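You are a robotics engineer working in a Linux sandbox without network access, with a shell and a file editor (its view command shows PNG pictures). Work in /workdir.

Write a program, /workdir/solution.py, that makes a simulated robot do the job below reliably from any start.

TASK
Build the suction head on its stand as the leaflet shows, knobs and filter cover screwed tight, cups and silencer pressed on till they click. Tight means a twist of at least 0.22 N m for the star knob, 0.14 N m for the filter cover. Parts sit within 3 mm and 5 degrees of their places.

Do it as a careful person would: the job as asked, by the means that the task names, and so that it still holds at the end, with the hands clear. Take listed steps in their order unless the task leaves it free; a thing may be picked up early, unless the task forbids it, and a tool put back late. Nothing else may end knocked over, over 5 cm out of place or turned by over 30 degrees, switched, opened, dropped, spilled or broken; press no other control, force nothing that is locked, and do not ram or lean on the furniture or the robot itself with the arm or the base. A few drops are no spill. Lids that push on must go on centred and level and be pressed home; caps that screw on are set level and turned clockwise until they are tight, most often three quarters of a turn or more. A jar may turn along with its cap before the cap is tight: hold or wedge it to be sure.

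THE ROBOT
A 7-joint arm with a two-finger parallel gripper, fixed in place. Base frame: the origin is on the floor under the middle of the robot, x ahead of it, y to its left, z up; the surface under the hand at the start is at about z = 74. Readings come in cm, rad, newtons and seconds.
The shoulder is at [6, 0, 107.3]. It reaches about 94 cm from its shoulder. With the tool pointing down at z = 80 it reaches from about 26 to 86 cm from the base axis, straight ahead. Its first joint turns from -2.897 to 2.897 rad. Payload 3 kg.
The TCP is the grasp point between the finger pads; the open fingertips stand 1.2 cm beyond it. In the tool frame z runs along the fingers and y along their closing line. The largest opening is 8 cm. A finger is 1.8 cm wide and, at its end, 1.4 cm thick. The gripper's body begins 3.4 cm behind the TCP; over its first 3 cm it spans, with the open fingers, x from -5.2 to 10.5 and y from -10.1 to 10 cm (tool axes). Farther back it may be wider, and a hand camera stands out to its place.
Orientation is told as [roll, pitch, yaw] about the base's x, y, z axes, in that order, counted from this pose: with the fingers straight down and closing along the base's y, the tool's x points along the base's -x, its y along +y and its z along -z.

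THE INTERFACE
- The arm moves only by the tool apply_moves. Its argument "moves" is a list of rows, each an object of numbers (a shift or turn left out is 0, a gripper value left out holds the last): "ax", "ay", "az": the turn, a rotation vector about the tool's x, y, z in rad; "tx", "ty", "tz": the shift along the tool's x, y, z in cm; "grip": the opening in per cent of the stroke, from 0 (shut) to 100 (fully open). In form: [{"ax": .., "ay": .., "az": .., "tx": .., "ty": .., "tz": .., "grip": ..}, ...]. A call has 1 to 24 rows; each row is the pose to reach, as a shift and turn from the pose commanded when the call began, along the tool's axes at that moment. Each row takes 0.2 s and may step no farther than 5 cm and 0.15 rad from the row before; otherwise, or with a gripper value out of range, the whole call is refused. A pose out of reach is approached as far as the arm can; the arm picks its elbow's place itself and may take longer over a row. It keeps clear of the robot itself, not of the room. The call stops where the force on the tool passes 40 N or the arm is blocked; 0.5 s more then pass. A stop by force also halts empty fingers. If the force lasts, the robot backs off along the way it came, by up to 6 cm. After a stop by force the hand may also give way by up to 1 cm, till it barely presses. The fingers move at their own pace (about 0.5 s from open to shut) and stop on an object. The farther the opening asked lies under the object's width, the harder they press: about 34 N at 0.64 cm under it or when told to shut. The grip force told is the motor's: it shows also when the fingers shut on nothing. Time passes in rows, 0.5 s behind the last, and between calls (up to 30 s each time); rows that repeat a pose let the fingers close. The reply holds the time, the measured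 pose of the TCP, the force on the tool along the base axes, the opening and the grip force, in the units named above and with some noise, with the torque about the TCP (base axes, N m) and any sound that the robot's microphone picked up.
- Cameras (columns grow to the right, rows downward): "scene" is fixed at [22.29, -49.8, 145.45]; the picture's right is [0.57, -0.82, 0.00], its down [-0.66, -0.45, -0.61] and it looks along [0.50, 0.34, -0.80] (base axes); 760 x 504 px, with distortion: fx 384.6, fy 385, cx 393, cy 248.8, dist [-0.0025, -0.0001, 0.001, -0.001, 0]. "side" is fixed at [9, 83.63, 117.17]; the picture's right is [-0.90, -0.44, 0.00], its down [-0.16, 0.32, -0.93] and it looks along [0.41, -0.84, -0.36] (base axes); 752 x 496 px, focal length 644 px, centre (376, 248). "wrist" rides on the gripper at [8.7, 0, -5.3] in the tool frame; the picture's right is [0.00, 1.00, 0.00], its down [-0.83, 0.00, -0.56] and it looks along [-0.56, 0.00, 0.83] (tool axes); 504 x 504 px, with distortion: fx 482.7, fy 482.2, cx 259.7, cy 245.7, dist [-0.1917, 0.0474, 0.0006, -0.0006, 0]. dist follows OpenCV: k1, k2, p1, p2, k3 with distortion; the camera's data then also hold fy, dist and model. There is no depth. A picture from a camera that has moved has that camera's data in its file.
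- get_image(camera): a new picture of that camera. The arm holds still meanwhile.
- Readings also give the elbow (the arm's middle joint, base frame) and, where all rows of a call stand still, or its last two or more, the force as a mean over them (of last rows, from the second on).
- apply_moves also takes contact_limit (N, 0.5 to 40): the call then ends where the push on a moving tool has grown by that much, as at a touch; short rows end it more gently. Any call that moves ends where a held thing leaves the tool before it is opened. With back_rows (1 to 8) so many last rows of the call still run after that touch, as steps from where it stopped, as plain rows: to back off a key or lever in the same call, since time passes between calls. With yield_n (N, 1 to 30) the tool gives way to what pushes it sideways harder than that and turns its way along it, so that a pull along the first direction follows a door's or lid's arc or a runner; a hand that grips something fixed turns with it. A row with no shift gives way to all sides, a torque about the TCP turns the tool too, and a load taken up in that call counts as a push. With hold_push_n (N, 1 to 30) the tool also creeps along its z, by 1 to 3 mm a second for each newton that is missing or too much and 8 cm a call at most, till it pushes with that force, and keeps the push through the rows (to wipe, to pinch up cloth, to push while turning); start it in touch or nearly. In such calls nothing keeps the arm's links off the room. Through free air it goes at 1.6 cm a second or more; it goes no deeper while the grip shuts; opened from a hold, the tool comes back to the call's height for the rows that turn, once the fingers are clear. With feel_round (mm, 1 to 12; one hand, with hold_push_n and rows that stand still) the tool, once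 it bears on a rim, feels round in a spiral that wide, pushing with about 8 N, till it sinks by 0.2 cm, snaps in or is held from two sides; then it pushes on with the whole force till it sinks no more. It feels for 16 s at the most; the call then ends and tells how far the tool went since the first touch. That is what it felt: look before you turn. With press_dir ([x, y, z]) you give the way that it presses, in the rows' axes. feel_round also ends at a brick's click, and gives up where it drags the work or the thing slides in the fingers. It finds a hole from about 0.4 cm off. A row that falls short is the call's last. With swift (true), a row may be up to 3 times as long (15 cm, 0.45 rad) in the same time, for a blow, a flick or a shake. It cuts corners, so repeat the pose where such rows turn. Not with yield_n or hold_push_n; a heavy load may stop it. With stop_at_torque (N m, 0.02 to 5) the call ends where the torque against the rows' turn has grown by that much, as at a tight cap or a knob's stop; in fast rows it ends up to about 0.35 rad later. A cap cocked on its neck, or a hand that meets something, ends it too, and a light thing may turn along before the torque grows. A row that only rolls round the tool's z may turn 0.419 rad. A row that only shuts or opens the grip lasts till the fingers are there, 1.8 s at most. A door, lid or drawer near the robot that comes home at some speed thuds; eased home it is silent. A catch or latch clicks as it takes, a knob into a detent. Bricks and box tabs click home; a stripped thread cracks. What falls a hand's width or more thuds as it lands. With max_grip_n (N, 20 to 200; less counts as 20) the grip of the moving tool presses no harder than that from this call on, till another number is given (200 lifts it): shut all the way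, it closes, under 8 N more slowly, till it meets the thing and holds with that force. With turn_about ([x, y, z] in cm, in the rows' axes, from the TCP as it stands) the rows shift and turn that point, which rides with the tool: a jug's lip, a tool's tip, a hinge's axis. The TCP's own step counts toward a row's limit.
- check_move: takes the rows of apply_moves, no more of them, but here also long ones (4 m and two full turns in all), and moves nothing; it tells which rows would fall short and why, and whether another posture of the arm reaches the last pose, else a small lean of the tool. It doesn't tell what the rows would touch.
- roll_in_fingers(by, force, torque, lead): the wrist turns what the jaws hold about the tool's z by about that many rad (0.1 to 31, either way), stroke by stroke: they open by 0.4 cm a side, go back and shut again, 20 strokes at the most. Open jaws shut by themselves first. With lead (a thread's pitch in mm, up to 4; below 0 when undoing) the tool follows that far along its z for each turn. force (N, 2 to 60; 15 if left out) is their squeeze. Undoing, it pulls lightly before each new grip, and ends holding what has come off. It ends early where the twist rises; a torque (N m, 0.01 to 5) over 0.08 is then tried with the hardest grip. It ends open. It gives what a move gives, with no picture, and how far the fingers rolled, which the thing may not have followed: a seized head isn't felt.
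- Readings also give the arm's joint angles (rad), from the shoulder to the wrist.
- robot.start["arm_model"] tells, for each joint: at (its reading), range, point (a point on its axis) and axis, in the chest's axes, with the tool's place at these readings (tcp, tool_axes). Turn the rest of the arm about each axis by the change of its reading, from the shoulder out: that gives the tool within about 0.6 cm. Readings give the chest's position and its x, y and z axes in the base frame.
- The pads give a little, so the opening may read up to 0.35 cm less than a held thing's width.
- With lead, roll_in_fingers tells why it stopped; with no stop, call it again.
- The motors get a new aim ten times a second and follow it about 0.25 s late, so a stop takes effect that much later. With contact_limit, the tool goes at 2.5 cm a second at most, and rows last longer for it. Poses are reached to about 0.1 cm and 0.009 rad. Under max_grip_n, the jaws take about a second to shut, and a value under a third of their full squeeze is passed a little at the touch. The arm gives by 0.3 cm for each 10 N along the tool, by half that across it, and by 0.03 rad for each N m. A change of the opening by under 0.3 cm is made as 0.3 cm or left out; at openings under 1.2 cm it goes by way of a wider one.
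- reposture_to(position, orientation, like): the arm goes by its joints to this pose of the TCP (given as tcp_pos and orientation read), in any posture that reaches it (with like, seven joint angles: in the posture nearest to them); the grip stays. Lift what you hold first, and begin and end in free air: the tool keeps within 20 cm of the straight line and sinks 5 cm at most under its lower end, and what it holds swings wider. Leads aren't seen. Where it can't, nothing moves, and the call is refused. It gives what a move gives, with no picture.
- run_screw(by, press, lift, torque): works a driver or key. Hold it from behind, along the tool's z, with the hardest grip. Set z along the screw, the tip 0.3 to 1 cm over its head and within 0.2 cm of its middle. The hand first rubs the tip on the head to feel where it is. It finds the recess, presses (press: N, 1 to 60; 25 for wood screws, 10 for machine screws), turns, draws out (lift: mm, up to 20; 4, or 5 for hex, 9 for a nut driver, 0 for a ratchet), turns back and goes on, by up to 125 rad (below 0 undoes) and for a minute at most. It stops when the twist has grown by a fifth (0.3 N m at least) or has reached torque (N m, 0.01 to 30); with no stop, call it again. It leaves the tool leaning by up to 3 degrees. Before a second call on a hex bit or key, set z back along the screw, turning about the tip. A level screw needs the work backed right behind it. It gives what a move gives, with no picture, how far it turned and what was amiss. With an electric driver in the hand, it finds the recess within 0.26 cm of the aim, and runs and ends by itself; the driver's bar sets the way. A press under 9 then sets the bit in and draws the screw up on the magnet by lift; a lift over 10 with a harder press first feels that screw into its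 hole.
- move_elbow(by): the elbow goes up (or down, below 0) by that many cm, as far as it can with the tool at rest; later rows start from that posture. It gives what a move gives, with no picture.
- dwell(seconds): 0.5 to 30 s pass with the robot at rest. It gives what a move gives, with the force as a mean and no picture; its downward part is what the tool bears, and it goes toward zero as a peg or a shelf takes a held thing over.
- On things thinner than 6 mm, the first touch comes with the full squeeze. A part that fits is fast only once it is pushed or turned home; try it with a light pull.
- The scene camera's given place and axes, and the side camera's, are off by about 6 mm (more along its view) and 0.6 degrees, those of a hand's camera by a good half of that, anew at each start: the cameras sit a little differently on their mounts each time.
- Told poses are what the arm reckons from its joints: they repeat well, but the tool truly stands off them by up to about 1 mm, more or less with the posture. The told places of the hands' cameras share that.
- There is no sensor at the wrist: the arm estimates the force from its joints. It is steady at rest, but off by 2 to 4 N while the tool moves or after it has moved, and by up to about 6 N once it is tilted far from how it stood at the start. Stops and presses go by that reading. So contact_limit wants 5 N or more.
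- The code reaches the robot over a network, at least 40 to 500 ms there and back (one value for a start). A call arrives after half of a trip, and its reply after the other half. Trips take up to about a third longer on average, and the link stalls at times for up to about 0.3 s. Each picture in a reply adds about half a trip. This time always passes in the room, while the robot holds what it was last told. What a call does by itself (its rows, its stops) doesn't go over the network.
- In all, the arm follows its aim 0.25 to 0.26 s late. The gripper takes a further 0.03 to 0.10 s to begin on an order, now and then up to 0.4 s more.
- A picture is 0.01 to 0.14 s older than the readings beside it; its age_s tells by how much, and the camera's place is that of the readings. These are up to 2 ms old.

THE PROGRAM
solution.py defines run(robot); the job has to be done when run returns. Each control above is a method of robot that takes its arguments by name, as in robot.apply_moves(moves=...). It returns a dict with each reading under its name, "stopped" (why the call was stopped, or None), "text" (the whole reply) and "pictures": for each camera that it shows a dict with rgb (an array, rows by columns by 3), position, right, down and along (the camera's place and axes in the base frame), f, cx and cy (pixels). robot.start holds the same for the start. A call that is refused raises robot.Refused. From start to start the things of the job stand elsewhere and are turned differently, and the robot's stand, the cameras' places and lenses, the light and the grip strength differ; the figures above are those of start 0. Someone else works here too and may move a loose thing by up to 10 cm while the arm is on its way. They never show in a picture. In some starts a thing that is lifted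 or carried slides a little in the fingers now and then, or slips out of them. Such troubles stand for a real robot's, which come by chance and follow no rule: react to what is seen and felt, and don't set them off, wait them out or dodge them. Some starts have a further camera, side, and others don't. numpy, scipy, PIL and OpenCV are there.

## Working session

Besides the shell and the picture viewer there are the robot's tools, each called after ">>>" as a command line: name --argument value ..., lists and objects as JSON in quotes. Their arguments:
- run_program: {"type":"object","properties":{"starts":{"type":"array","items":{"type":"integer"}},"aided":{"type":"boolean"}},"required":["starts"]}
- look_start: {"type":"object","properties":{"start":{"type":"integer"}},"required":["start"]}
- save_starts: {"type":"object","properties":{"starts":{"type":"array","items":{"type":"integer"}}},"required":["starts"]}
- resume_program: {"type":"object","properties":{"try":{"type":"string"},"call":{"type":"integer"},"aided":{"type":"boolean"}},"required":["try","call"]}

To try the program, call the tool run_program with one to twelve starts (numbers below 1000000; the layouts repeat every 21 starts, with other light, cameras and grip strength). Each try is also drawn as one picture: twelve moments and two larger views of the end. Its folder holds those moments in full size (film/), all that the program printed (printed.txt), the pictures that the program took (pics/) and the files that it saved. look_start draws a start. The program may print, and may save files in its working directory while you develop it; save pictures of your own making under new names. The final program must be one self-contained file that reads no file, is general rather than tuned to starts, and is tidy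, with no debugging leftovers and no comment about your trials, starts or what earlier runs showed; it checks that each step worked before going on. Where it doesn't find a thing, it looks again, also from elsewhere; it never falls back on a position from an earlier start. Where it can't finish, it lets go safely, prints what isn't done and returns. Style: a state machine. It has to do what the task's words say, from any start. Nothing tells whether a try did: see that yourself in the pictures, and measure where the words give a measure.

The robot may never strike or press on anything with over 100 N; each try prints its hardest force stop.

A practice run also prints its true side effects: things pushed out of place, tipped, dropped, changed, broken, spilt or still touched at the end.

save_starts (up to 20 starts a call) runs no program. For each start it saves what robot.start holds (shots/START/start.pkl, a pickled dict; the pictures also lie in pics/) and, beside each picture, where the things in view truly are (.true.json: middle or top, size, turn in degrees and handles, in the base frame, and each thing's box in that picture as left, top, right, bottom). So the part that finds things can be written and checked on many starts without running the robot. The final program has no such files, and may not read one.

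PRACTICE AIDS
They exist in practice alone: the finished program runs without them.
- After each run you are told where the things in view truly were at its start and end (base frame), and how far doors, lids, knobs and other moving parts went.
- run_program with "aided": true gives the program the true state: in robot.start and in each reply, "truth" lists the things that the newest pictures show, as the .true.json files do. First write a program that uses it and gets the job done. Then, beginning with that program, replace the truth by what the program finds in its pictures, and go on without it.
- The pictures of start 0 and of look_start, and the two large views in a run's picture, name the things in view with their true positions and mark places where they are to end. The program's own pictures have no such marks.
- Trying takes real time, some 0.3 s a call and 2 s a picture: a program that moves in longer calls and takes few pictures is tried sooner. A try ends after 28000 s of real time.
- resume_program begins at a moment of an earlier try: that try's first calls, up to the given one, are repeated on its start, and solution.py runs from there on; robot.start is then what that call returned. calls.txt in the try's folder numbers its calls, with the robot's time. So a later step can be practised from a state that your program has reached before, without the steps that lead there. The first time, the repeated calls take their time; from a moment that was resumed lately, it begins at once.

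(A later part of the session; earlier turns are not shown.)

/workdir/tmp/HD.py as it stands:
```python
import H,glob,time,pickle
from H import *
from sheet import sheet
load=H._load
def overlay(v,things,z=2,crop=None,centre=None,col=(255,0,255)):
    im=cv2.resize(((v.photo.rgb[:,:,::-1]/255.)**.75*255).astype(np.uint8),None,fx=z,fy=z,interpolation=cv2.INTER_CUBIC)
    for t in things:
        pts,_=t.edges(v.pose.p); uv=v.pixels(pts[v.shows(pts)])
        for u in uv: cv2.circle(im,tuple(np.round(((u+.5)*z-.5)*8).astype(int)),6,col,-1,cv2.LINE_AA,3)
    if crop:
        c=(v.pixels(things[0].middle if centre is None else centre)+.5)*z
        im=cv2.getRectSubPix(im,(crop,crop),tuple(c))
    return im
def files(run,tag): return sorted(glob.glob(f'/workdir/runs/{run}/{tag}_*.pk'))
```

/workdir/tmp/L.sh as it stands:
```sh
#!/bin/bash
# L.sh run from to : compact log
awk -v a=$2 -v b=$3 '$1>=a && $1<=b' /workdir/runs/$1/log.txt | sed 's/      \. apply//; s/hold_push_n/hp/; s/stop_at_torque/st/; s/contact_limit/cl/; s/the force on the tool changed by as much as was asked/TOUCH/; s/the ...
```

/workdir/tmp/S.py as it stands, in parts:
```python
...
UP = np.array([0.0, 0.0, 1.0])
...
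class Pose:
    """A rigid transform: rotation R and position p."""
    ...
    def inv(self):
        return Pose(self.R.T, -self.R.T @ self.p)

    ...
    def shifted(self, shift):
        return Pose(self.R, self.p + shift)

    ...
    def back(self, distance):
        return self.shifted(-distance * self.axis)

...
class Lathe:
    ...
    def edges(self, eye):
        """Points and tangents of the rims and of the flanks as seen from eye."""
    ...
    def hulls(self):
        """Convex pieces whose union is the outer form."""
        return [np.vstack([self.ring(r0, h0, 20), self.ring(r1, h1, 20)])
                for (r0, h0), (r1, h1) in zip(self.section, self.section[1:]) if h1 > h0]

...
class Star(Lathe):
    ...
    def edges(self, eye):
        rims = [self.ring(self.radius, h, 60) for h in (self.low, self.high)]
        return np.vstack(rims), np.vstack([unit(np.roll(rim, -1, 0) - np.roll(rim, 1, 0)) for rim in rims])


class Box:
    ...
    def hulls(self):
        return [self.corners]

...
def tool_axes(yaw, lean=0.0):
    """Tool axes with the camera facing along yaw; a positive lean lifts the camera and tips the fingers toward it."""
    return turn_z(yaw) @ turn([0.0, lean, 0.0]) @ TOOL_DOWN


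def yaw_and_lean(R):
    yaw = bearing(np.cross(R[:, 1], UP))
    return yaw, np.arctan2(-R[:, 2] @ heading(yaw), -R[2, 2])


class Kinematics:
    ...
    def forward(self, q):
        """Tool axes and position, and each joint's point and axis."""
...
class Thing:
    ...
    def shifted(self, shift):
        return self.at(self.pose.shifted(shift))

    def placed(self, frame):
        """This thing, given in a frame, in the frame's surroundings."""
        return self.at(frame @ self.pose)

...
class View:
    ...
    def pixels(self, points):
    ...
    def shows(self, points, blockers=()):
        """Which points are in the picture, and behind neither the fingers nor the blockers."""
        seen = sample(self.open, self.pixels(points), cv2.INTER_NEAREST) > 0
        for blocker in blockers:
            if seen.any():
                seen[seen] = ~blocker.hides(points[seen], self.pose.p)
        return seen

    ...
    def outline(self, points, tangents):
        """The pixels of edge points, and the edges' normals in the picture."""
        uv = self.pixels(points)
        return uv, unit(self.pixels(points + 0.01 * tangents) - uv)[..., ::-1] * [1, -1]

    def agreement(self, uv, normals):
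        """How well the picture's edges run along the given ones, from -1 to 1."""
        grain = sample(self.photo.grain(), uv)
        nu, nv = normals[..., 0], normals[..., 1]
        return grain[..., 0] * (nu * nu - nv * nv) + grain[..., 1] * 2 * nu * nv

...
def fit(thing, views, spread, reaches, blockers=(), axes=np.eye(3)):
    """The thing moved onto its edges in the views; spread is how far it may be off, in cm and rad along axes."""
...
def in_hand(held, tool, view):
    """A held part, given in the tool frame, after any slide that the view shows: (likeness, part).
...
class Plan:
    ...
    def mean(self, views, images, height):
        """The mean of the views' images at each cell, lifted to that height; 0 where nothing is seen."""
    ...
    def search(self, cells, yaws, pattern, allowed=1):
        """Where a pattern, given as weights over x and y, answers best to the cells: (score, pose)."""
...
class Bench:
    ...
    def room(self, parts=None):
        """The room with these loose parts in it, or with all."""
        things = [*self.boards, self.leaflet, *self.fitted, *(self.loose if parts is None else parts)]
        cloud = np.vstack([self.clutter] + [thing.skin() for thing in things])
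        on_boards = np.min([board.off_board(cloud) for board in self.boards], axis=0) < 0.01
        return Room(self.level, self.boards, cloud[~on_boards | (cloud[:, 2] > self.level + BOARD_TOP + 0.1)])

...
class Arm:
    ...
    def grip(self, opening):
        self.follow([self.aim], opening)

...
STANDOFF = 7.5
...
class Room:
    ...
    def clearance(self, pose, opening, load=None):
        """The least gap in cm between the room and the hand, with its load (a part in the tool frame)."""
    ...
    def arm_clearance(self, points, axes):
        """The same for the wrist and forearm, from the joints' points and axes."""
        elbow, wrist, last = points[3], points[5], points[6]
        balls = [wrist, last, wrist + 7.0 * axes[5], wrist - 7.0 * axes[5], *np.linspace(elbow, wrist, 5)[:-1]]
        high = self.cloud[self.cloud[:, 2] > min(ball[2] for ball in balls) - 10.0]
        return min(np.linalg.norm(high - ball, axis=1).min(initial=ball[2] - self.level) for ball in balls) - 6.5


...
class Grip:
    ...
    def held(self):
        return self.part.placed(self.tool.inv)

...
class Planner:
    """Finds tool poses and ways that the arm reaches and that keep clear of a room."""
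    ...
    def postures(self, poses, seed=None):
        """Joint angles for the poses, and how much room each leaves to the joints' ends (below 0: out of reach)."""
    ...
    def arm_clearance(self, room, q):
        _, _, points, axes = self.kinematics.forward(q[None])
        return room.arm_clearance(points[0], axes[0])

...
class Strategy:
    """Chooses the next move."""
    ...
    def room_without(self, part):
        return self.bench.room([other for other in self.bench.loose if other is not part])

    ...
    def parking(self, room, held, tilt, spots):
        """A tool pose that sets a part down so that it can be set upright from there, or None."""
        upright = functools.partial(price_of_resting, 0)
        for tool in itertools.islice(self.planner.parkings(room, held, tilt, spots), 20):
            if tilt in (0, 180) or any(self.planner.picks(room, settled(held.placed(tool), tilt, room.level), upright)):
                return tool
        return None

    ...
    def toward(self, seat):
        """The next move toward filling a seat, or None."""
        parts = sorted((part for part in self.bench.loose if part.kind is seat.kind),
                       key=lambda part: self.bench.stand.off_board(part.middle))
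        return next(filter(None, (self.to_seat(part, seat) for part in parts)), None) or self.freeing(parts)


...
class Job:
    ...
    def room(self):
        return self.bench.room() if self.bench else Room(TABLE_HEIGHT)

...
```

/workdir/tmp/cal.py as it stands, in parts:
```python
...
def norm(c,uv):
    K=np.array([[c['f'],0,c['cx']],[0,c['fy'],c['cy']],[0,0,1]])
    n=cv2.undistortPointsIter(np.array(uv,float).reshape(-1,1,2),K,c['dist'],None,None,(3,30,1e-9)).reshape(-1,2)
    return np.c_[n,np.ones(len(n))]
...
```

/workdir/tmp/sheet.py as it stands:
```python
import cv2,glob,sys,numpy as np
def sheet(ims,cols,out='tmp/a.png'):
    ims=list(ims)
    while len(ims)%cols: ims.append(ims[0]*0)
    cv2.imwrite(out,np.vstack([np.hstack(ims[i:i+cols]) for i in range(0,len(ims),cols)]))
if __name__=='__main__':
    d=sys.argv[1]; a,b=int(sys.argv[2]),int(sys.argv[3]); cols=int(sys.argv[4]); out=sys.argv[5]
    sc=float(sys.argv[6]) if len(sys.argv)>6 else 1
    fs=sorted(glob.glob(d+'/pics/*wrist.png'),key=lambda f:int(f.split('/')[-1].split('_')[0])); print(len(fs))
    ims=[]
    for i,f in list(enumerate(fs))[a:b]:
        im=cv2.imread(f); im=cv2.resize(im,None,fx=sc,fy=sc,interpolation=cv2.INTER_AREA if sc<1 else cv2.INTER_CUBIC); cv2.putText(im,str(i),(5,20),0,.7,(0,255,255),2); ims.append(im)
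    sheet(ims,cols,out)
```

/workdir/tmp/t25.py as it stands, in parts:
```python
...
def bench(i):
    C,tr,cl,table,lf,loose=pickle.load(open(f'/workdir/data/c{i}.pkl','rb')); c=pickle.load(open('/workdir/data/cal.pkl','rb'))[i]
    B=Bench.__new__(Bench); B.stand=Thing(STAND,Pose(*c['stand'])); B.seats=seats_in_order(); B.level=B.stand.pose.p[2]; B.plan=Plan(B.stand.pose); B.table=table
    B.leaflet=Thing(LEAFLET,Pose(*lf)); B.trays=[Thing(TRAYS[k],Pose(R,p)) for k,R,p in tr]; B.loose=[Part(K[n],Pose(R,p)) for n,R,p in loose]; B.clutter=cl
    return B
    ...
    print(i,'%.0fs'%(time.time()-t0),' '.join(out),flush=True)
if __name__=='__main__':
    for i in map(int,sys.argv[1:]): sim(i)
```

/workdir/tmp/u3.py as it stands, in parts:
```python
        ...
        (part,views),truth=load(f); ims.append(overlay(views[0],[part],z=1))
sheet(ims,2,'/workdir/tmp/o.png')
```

```bash
cd /workdir; grep -H "in_hand" runs/018_*/log.txt | sed 's/  */ /g; s/runs.018_//; s/.log.txt//' | python3 -c "
import sys,re,numpy as np
for l in sys.stdin:
    a=re.findall(r'\[(.*?)\]',l); ch=np.array(a[1].split(),float); te=np.array(a[3].split(),float) if len(a)>3 else np.zeros(3)
    t=re.search(r'tilt (\d+)',l); t=int(t.group(1)) if t else 0
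    sc=float(l.split('in_hand ')[1].split()[0])
    if np.abs(ch).max()>.15 or (np.abs(te).max()>.2 and np.abs(te).max()<3) or 2<t<80 or sc<.35: print(l.strip()[:170])
"; cd tmp; cat > u5.py <<'E'
from HD import *
st=load('/workdir/runs/018_start13/state_0281.pk')
(held,tool,view),truth=load('/workdir/runs/018_start13/hand_0292.pk')
stand=st['stand']; B=st['bench']; ld=held.placed(tool); bl=B.fitted+[p for p in B.loose if np.linalg.norm(p.middle-[59.3,-40.2,77.1])>1]+[ld]
ims=[]
for sp,re in ((0.2,(16,6,3,2)),(0.1,(5,3,2))):
    c=fit(stand,[view],[sp,sp,.005,1e-4,1e-4,1e-4],re,bl); print(stand.pose.inv(c.pose.p))
    pts,tg=c.edges(view.pose.p); s=view.shows(pts,bl); print(s.sum(),view.agreement(*view.outline(pts[s],tg[s])).mean())
    im=overlay(view,[],z=1)
    for u in view.pixels(pts[s]): cv2.circle(im,tuple(np.round(u).astype(int)),1,(255,0,255),-1)
    ims.append(im)
sheet(ims,2,'/workdir/tmp/o.png')
E
python3 u5.py
```

```text
start13: 144 411.8 in_hand 0.30 filter element foot [-0.07 -0.01 2.18] change [ 0. -0.01 -0. ] [ 0. 0. -0.] true-est [-0.11 -0.01 -0.1 ] tilt 0
start13: 215 582.7 in_hand 0.33 silencer foot [-1.45 0. -0.49] change [-0. 0. -0.] [ 0. -0. -0.]
start13: 301 780.5 in_hand 0.33 cross arm foot [ 6.56 -0.65 4.38] change [-0. 0.04 -0. ] [-0. 0. -0.01] true-est [-0.1 -0.33 0.82] tilt 7
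start13: 310 802.5 in_hand 0.21 cross arm foot [ 6.6 -0.64 4.37] change [ 0.05 0.01 -0. ] [0. 0.02 0. ] true-est [-0.21 -0.64 1.51] tilt 13
start13: 319 825.4 in_hand 0.21 cross arm foot [ 6.68 -0.65 4.37] change [ 0.08 -0.01 -0. ] [0. 0.03 0. ] true-est [-0.15 -0.62 2.09] tilt 17
start13: 328 847.3 in_hand 0.23 cross arm foot [ 6.7 -0.61 4.37] change [ 0.01 0.04 -0. ] [-0. 0. -0.] true-est [-0.12 -0.73 2.23] tilt 17
start5: 313 744.8 in_hand 0.70 silencer foot [1.06 0.01 1.62] change [ 0.36 0.01 -0.29] [ 0. -0. -0.]
start7: 76 215.3 in_hand 0.49 spring foot [-0.91 0.01 0.89] change [ 0.51 0.01 -0.55] [ 0. -0. 0.] true-est [ 0.16 0.1 -0.71] tilt 0
start7: 148 397.3 in_hand 0.52 spring foot [-0.99 0.02 0.89] change [ 0.52 0.02 -0.55] [ 0. -0. 0.] true-est [ 0.13 0.02 -0.77] tilt 0
start7: 365 902.9 in_hand 0.61 silencer foot [1.05 0.03 1.6 ] change [ 0.36 0.03 -0.32] [ 0. 0. -0.]
start9: 202 430.1 in_hand 0.50 silencer foot [-0.18 -0. 2.76] change [-0.9 -0. 0.82] [-0. -0. 0.]
[-0.08 -0.27 -0.  ]
45 0.6462076385506887
[-0.05 -0.04 -0.  ]
55 0.7088632509117341
```

View /workdir/tmp/o.png

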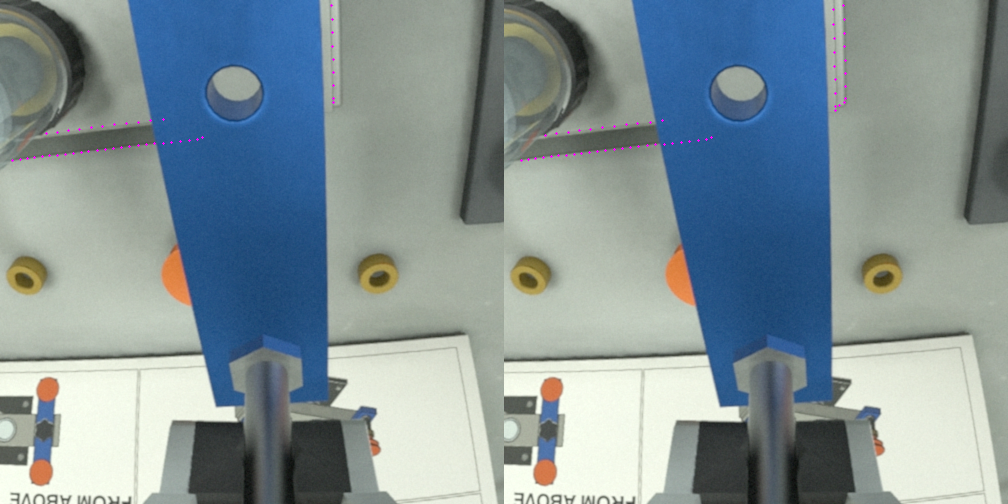

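```bash
cd /workdir/tmp; cat > u3.py <<'E'
from HD import *
ims=[]
for r,n in (('7',76),('5',313),('9',202),('13',215)):
    (held,tool,view),truth=load(f'/workdir/runs/018_start{r}/hand_{n:04d}.pk')
    s,h=in_hand(held,tool,view)
    ims+= [overlay(view,[held.placed(tool)],z=1,crop=300,centre=tool([1,0,1])),overlay(view,[h.placed(tool)],z=1,crop=300,centre=tool([1,0,1]))]
sheet(ims,4,'/workdir/tmp/o.png')
E
python3 u3.py; cd ..; tmp/L.sh 018_start9 190 225 | grep -v "^ *[0-9]* [0-9]"
```

```text
(no output)
```

View /workdir/tmp/o.png

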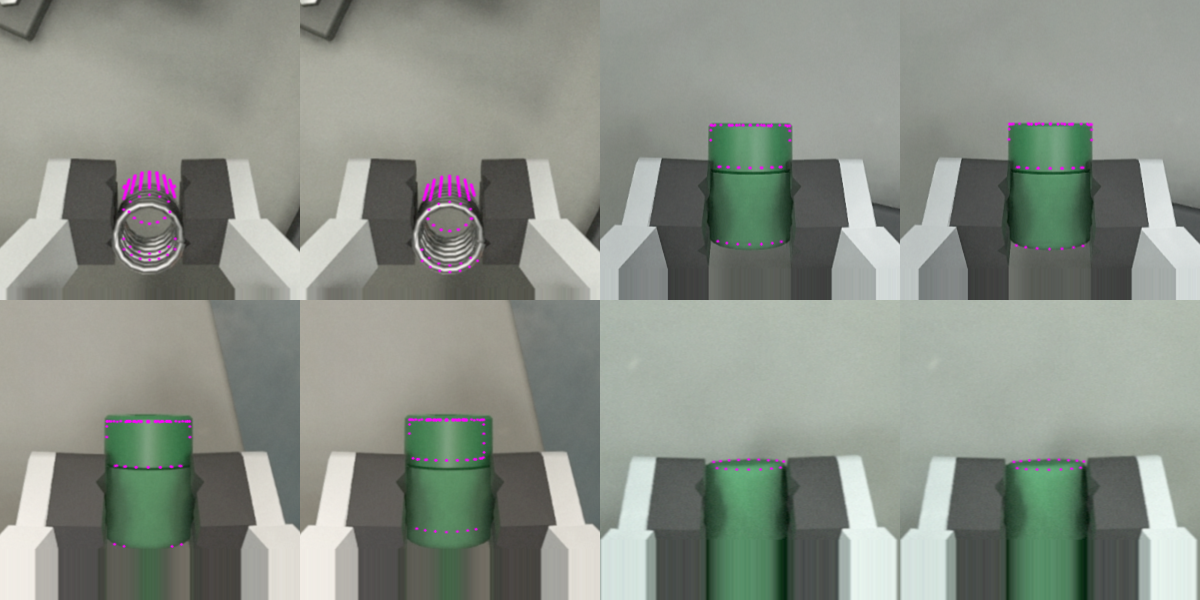

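```bash
cd /workdir/tmp; cat > J.py <<'E'
from HD import *
class A: pass
_start=pickle.load(open('/workdir/data/1.pkl','rb'))['start']
def world(f):
    st=load(f); B=st['bench']; a=A(); a.robot=A(); a.robot.start=_start; pl=Planner(a); S=Strategy(pl,B)
    def at(p): a.aim=p; a.joints=pl.postures([p])[0][0]
    at(Pose(tool_axes(0),[45,0,107]))
    return st,B,pl,S,at
E
cat > u6.py <<'E'
from J import *
st,B,pl,S,at=world('/workdir/runs/018_start4/state_0232.pk')
m=S.toward(B.seats[3]); room=S.room_without(m.part); h=m.grip.held
t=S.parking(room,h,m.tilt,m.spots); at(m.grip.tool.back(STANDOFF)); goal=t.shifted(3*UP)
print(goal.p,yaw_and_lean(goal.R),pl.arm.aim.p,pl.arm.joints,pl.postures([goal]))
start=pl.arm.aim
for height in room.level + np.array([0.0, 10.0, 15.0, 20.0, 25.0, 32.0, 40.0]):
    up, over = (pose.shifted(UP * max(0.0, height - pose.p[2])) for pose in (start, goal))
    (q_up,), (ease_up,) = pl.postures([up], [pl.arm.joints])
    (q_over,), (ease_over,) = pl.postures([over])
    q = q_up + np.outer(np.linspace(0, 1, 12), q_over - q_up); R,p,_,_=pl.kinematics.forward(q)
    print(height,ease_up,ease_over,q_over,[round(room.clearance(Pose(a,b),2,h),1) for a,b in zip(R,p)],[round(pl.arm_clearance(room,x),1) for x in q])
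print(B.stand.pose.inv(goal.p), B.stand.pose.inv(start.p))
E
python3 u6.py | sed 's/np.float[0-9]*//g'
```

```text
[ 4.92 67.53 78.41] ((-2.617993877991495), (-0.0007963267948964959)) [76.58 27.6  82.92] [ 0.37  0.96  0.    1.21 -0.    0.97  0.02] (array([[ 1.59,  0.79,  0.  ,  1.68,  0.  ,  0.68, -2.08]]), array([0.79]))
74.06837950735869 0.6032852863404066 0.7921723163352338 [ 1.59  0.79  0.    1.68  0.    0.68 -2.08] [3.0, 3.0, 3.0, 3.0, (2.7), (2.4), 3.0, (3.0), 3.0, (2.2), 3.0, (0.3)] [(12.4), (10.4), (8.0), (7.3), (7.4), (8.3), (8.1), (9.3), (8.9), (8.6), (8.2), (4.9)]
84.06837950735869 0.6073675776979071 0.901828318656002 [ 1.59  0.68  0.    1.7   0.    0.76 -2.08] [3.0, 3.0, 3.0, 3.0, 3.0, 3.0, 3.0, 3.0, 3.0, 3.0, 3.0, (0.3)] [(13.5), (11.1), (9.0), (8.5), (8.8), (9.9), (11.8), (13.5), (13.5), (13.5), (10.0), (4.9)]
89.06837950735869 0.6075840372967063 0.9869802870158034 [ 1.59  0.59  0.    1.7   0.    0.85 -2.08] [3.0, 3.0, 3.0, 3.0, 3.0, 3.0, 3.0, 3.0, 3.0, 3.0, 3.0, (0.3)] [(18.5), (13.6), (11.5), (11.0), (11.4), (12.5), (14.4), (17.1), (18.6), (15.2), (10.0), (4.9)]
94.06837950735869 0.5786637132645174 1.0597577750317666 [ 1.59  0.52  0.    1.68  0.    0.94 -2.08] [3.0, 3.0, 3.0, 3.0, 3.0, 3.0, 3.0, 3.0, 3.0, 3.0, 3.0, (0.3)] [(21.0), (16.0), (14.0), (13.6), (13.9), (15.0), (17.0), (19.7), (21.6), (16.7), (10.0), (4.9)]
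99.06837950735869 0.5172730892982476 1.1187666822950098 [ 1.59  0.46  0.    1.64  0.    1.04 -2.08] [3.0, 3.0, 3.0, 3.0, 3.0, 3.0, 3.0, 3.0, 3.0, 3.0, 3.0, (0.8)] [(23.4), (18.6), (16.6), (16.1), (16.5), (17.6), (19.6), (21.4), (22.5), (17.3), (10.8), (6.0)]
106.06837950735869 0.3570740142829887 1.1260395971001906 [ 1.59  0.4   0.    1.54  0.    1.2  -2.08] [3.0, 3.0, 3.0, 3.0, 3.0, 3.0, 3.0, 3.0, 3.0, 3.0, 3.0, 3.0] [(35.5), (35.6), (35.7), (35.8), (35.8), (35.8), (35.8), (35.8), (35.8), (35.7), (35.6), (35.5)]
114.06837950735869 -1.0 0.7623554756955315 [ 1.59  0.38  0.    1.37  0.    1.39 -2.08] [3.0, 3.0, 3.0, 3.0, 3.0, 3.0, 3.0, 3.0, 3.0, 3.0, 3.0, 3.0] [(37.4), (39.1), (40.7), (42.3), (43.8), (44.4), (44.5), (44.4), (44.3), (44.1), (43.8), (43.5)]
[-9.7  48.21  4.35] [ 12.59 -30.74   8.85]
```

```bash
cd /workdir/tmp; cat t26.py; (timeout 560 python3 t25.py 2 4 6 14 16 17 > t25a.txt 2>&1 &) ; timeout 560 python3 t25.py 8 19 21 10 > t25b.txt 2>&1; sleep 5; cat t25a.txt t25b.txt
```

```text
from t25 import *
ims=[]
for i in range(1,22):
    B=bench(i); a=A(); a.robot=A(); a.robot.start=raw(i)['start']; pl=Planner(a); S=Strategy(pl,B)
    vs=None
    for p in B.loose:
        if next(pl.picks(S.room_without(p),p,lambda h:0.),None) is None:
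            free=next(pl.picks(Room(B.level),p,lambda h:0.),None) is not None
            alone=next(pl.picks(B.room([]),p,lambda h:0.),None) is not None
            print(i,p.kind.name,B.stand.pose.inv(p.middle),'tilt %.0f'%np.degrees(p.tilt),'r %.1f'%np.linalg.norm((p.middle-[6,0,0])[:2]),'reach',free,'alone',alone,flush=True)
            vs=vs or data(i)[0]; v=best_views(vs,p.middle,1)[0]; im=overlay(v,[p],1.5,280); cv2.putText(im,f'{i} {p.kind.name}',(2,15),0,.5,(0,255,255)); ims.append(im)
sheet(ims,5,'/workdir/tmp/a.png')
2 42s resc P coll 0>0(0.45>0.45 s0.00) resc P spri 0>0(0.30>0.30 s0.00) resc P filt 0>0(0.30>0.30 s0.00) resc P spri 0>0(0.30>0.30 s0.00) P sile 90>90(0.00>0.00 s0.00) P sile 89>0(-0.30>1.03 s0.24) cros(-0.30>-0.30) P star 0>0(-0.53>-0.53 s0.00) P coll 0>0(0.75>0.75 s0.00) cup(-0.30>-0.30) P cup 59>60(0.60>0.60 s0.00) P cup 60>0(0.29>-0.60 s0.15)
4 20s P ejec 90>90(0.45>0.45 s0.00) P ejec 89>0(-0.42>1.15 s0.00) P sile 90>90(0.00>-0.00 s0.00) P sile 89>0(-0.42>0.94 s0.21) star(-0.15>-0.15) spri(-0.15>-0.15) P spri 0>0(0.75>0.75 s0.00) NOROUTE P cup 0>0(0.45>0.45 s0.00) P cup 0>0(0.75>0.75 s0.00)
6 23s resc P star 0>0(0.30>0.30 s0.00) resc P filt 0>0(0.00>-0.00 s0.00) filt(0.30>0.30) P sile 90>90(0.45>0.45 s0.00) P sile 89>0(-0.42>0.94 s0.21) cros(-0.15>-0.15) P coll 0>0(0.60>0.60 s0.00) cup(-0.15>-0.15)
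14 22s resc P coll 0>0(0.00>0.00 s0.00) resc P coll 0>0(0.60>0.60 s0.00) P ejec 90>90(0.15>0.15 s0.00) P ejec 89>0(-0.42>1.03 s0.12) P filt 0>0(0.45>0.45 s0.00) filt(0.15>0.15) P sile 90>90(0.15>0.15 s0.00) P sile 89>0(-0.30>1.03 s0.24) cros(0.15>0.15) spri(0.30>0.30) missing spring P coll 46>0(0.14>-0.49 s0.18) P coll 46>0(0.15>-0.52 s0.15) P cup 0>0(-0.48>-0.48 s0.00)
8 42s resc P cup 0>0(-0.42>-0.42 s0.00) resc P spri 0>0(0.30>0.30 s0.00) P sile 90>0(-0.53>0.92 s0.12) P star 0>0(-0.15>-0.15 s0.00) NONE cross arm spri(-0.30>-0.30) P spri 0>0(0.75>0.75 s0.00) coll(0.45>-0.35) cup(-0.15>-0.15) P cup 0>0(-0.53>-0.53 s0.00)
19 41s resc P cup 0>0(0.15>0.15 s0.00) resc P coll 0>0(0.60>0.60 s0.00) resc P spri 0>0(-0.15>-0.15 s0.00) resc P spri 0>0(0.66>0.66 s0.00) P sile 179>90(0.92>-0.29 s0.36) P sile 89>0(-0.42>0.94 s0.21) spri(-0.15>-0.15) P spri 0>0(-0.42>-0.42 s0.00) coll(0.15>0.15) coll(-0.15>-0.15) P coll 0>0(0.60>0.60 s0.00)
21 16s P sile 90>90(-0.15>-0.15 s0.00) P sile 89>0(-0.48>0.94 s0.15) cros(0.30>0.30) spri(0.15>0.15) coll(0.30>0.30) P coll 0>0(0.60>0.60 s0.00) P cup 0>0(0.75>0.75 s0.00)
10 22s resc P cup 0>0(0.30>0.30 s0.00) resc P coll 0>0(-0.15>-0.15 s0.00) ejec(-0.15>-0.15) filt(-0.15>-0.15) P sile 90>0(-0.42>0.94 s0.21) star(0.30>0.30) spri(-0.15>-0.15) missing spring coll(-0.15>-0.15) P coll 0>0(0.80>0.80 s0.00)
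```

```bash
cd /workdir/tmp; cat t25a.txt | tail -2; cat > u7.py <<'E'
from t25 import *
import matplotlib
E
python3 -c "import matplotlib" 2>&1 | tail -1; cat > u7.py <<'E'
from t25 import *
def top(B,z=9,x0=-24,x1=30,y0=-40,y1=40,extra=()):
    im=np.full((int((x1-x0)*z),int((y1-y0)*z),3),235,np.uint8)
    def px(p):
        q=B.stand.pose.inv(p); return np.stack([(y1-q[...,1])*z,(x1-q[...,0])*z],-1).astype(np.int32)
    for u in px(B.clutter): cv2.circle(im,tuple(map(int,u)),2,(0,0,255),-1)
    for t,col in [(b,(120,120,120)) for b in B.boards+[B.leaflet]]+[(p,(200,90,0)) for p in B.loose]+[(e,(0,160,0)) for e in extra]:
        for h in t.shape.hulls(): cv2.polylines(im,[cv2.convexHull(px(t.pose(h)))],True,col,1)
    for p in B.loose: cv2.putText(im,p.kind.name[:3]+('%d'%np.degrees(p.tilt) if p.tilt>.1 else ''),tuple(map(int,px(p.middle)+[8,-8])),0,.4,(0,0,0))
    cv2.arrowedLine(im,tuple(map(int,px(B.stand.pose.p))),tuple(map(int,px(B.stand.pose.p*.8))),(0,200,200),1)
    return im
if __name__=='__main__':
    ims=[]
    for i in map(int,sys.argv[1:]):
        B=bench(i); im=top(B); cv2.putText(im,str(i)+' r%.0f'%np.linalg.norm(B.stand.pose.p[:2]),(5,20),0,.7,(0,0,0),2); ims.append(im)
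    sheet(ims,2,'/workdir/tmp/o.png')
E
python3 u7.py 8 3 11 20
```

```text
14 22s resc P coll 0>0(0.00>0.00 s0.00) resc P coll 0>0(0.60>0.60 s0.00) P ejec 90>90(0.15>0.15 s0.00) P ejec 89>0(-0.42>1.03 s0.12) P filt 0>0(0.45>0.45 s0.00) filt(0.15>0.15) P sile 90>90(0.15>0.15 s0.00) P sile 89>0(-0.30>1.03 s0.24) cros(0.15>0.15) spri(0.30>0.30) missing spring P coll 46>0(0.14>-0.49 s0.18) P coll 46>0(0.15>-0.52 s0.15) P cup 0>0(-0.48>-0.48 s0.00)
16 21s resc P cup 59>0(-0.30>0.75 s0.00) resc P spri 0>0(-0.42>-0.42 s0.00) filt(-0.15>-0.15) P sile 179>90(0.92>-0.29 s0.36) P sile 89>0(-0.30>1.03 s0.24) P star 0>0(-0.42>-0.42 s0.00) coll(-0.30>-0.30)
ModuleNotFoundError: No module named 'matplotlib'
```

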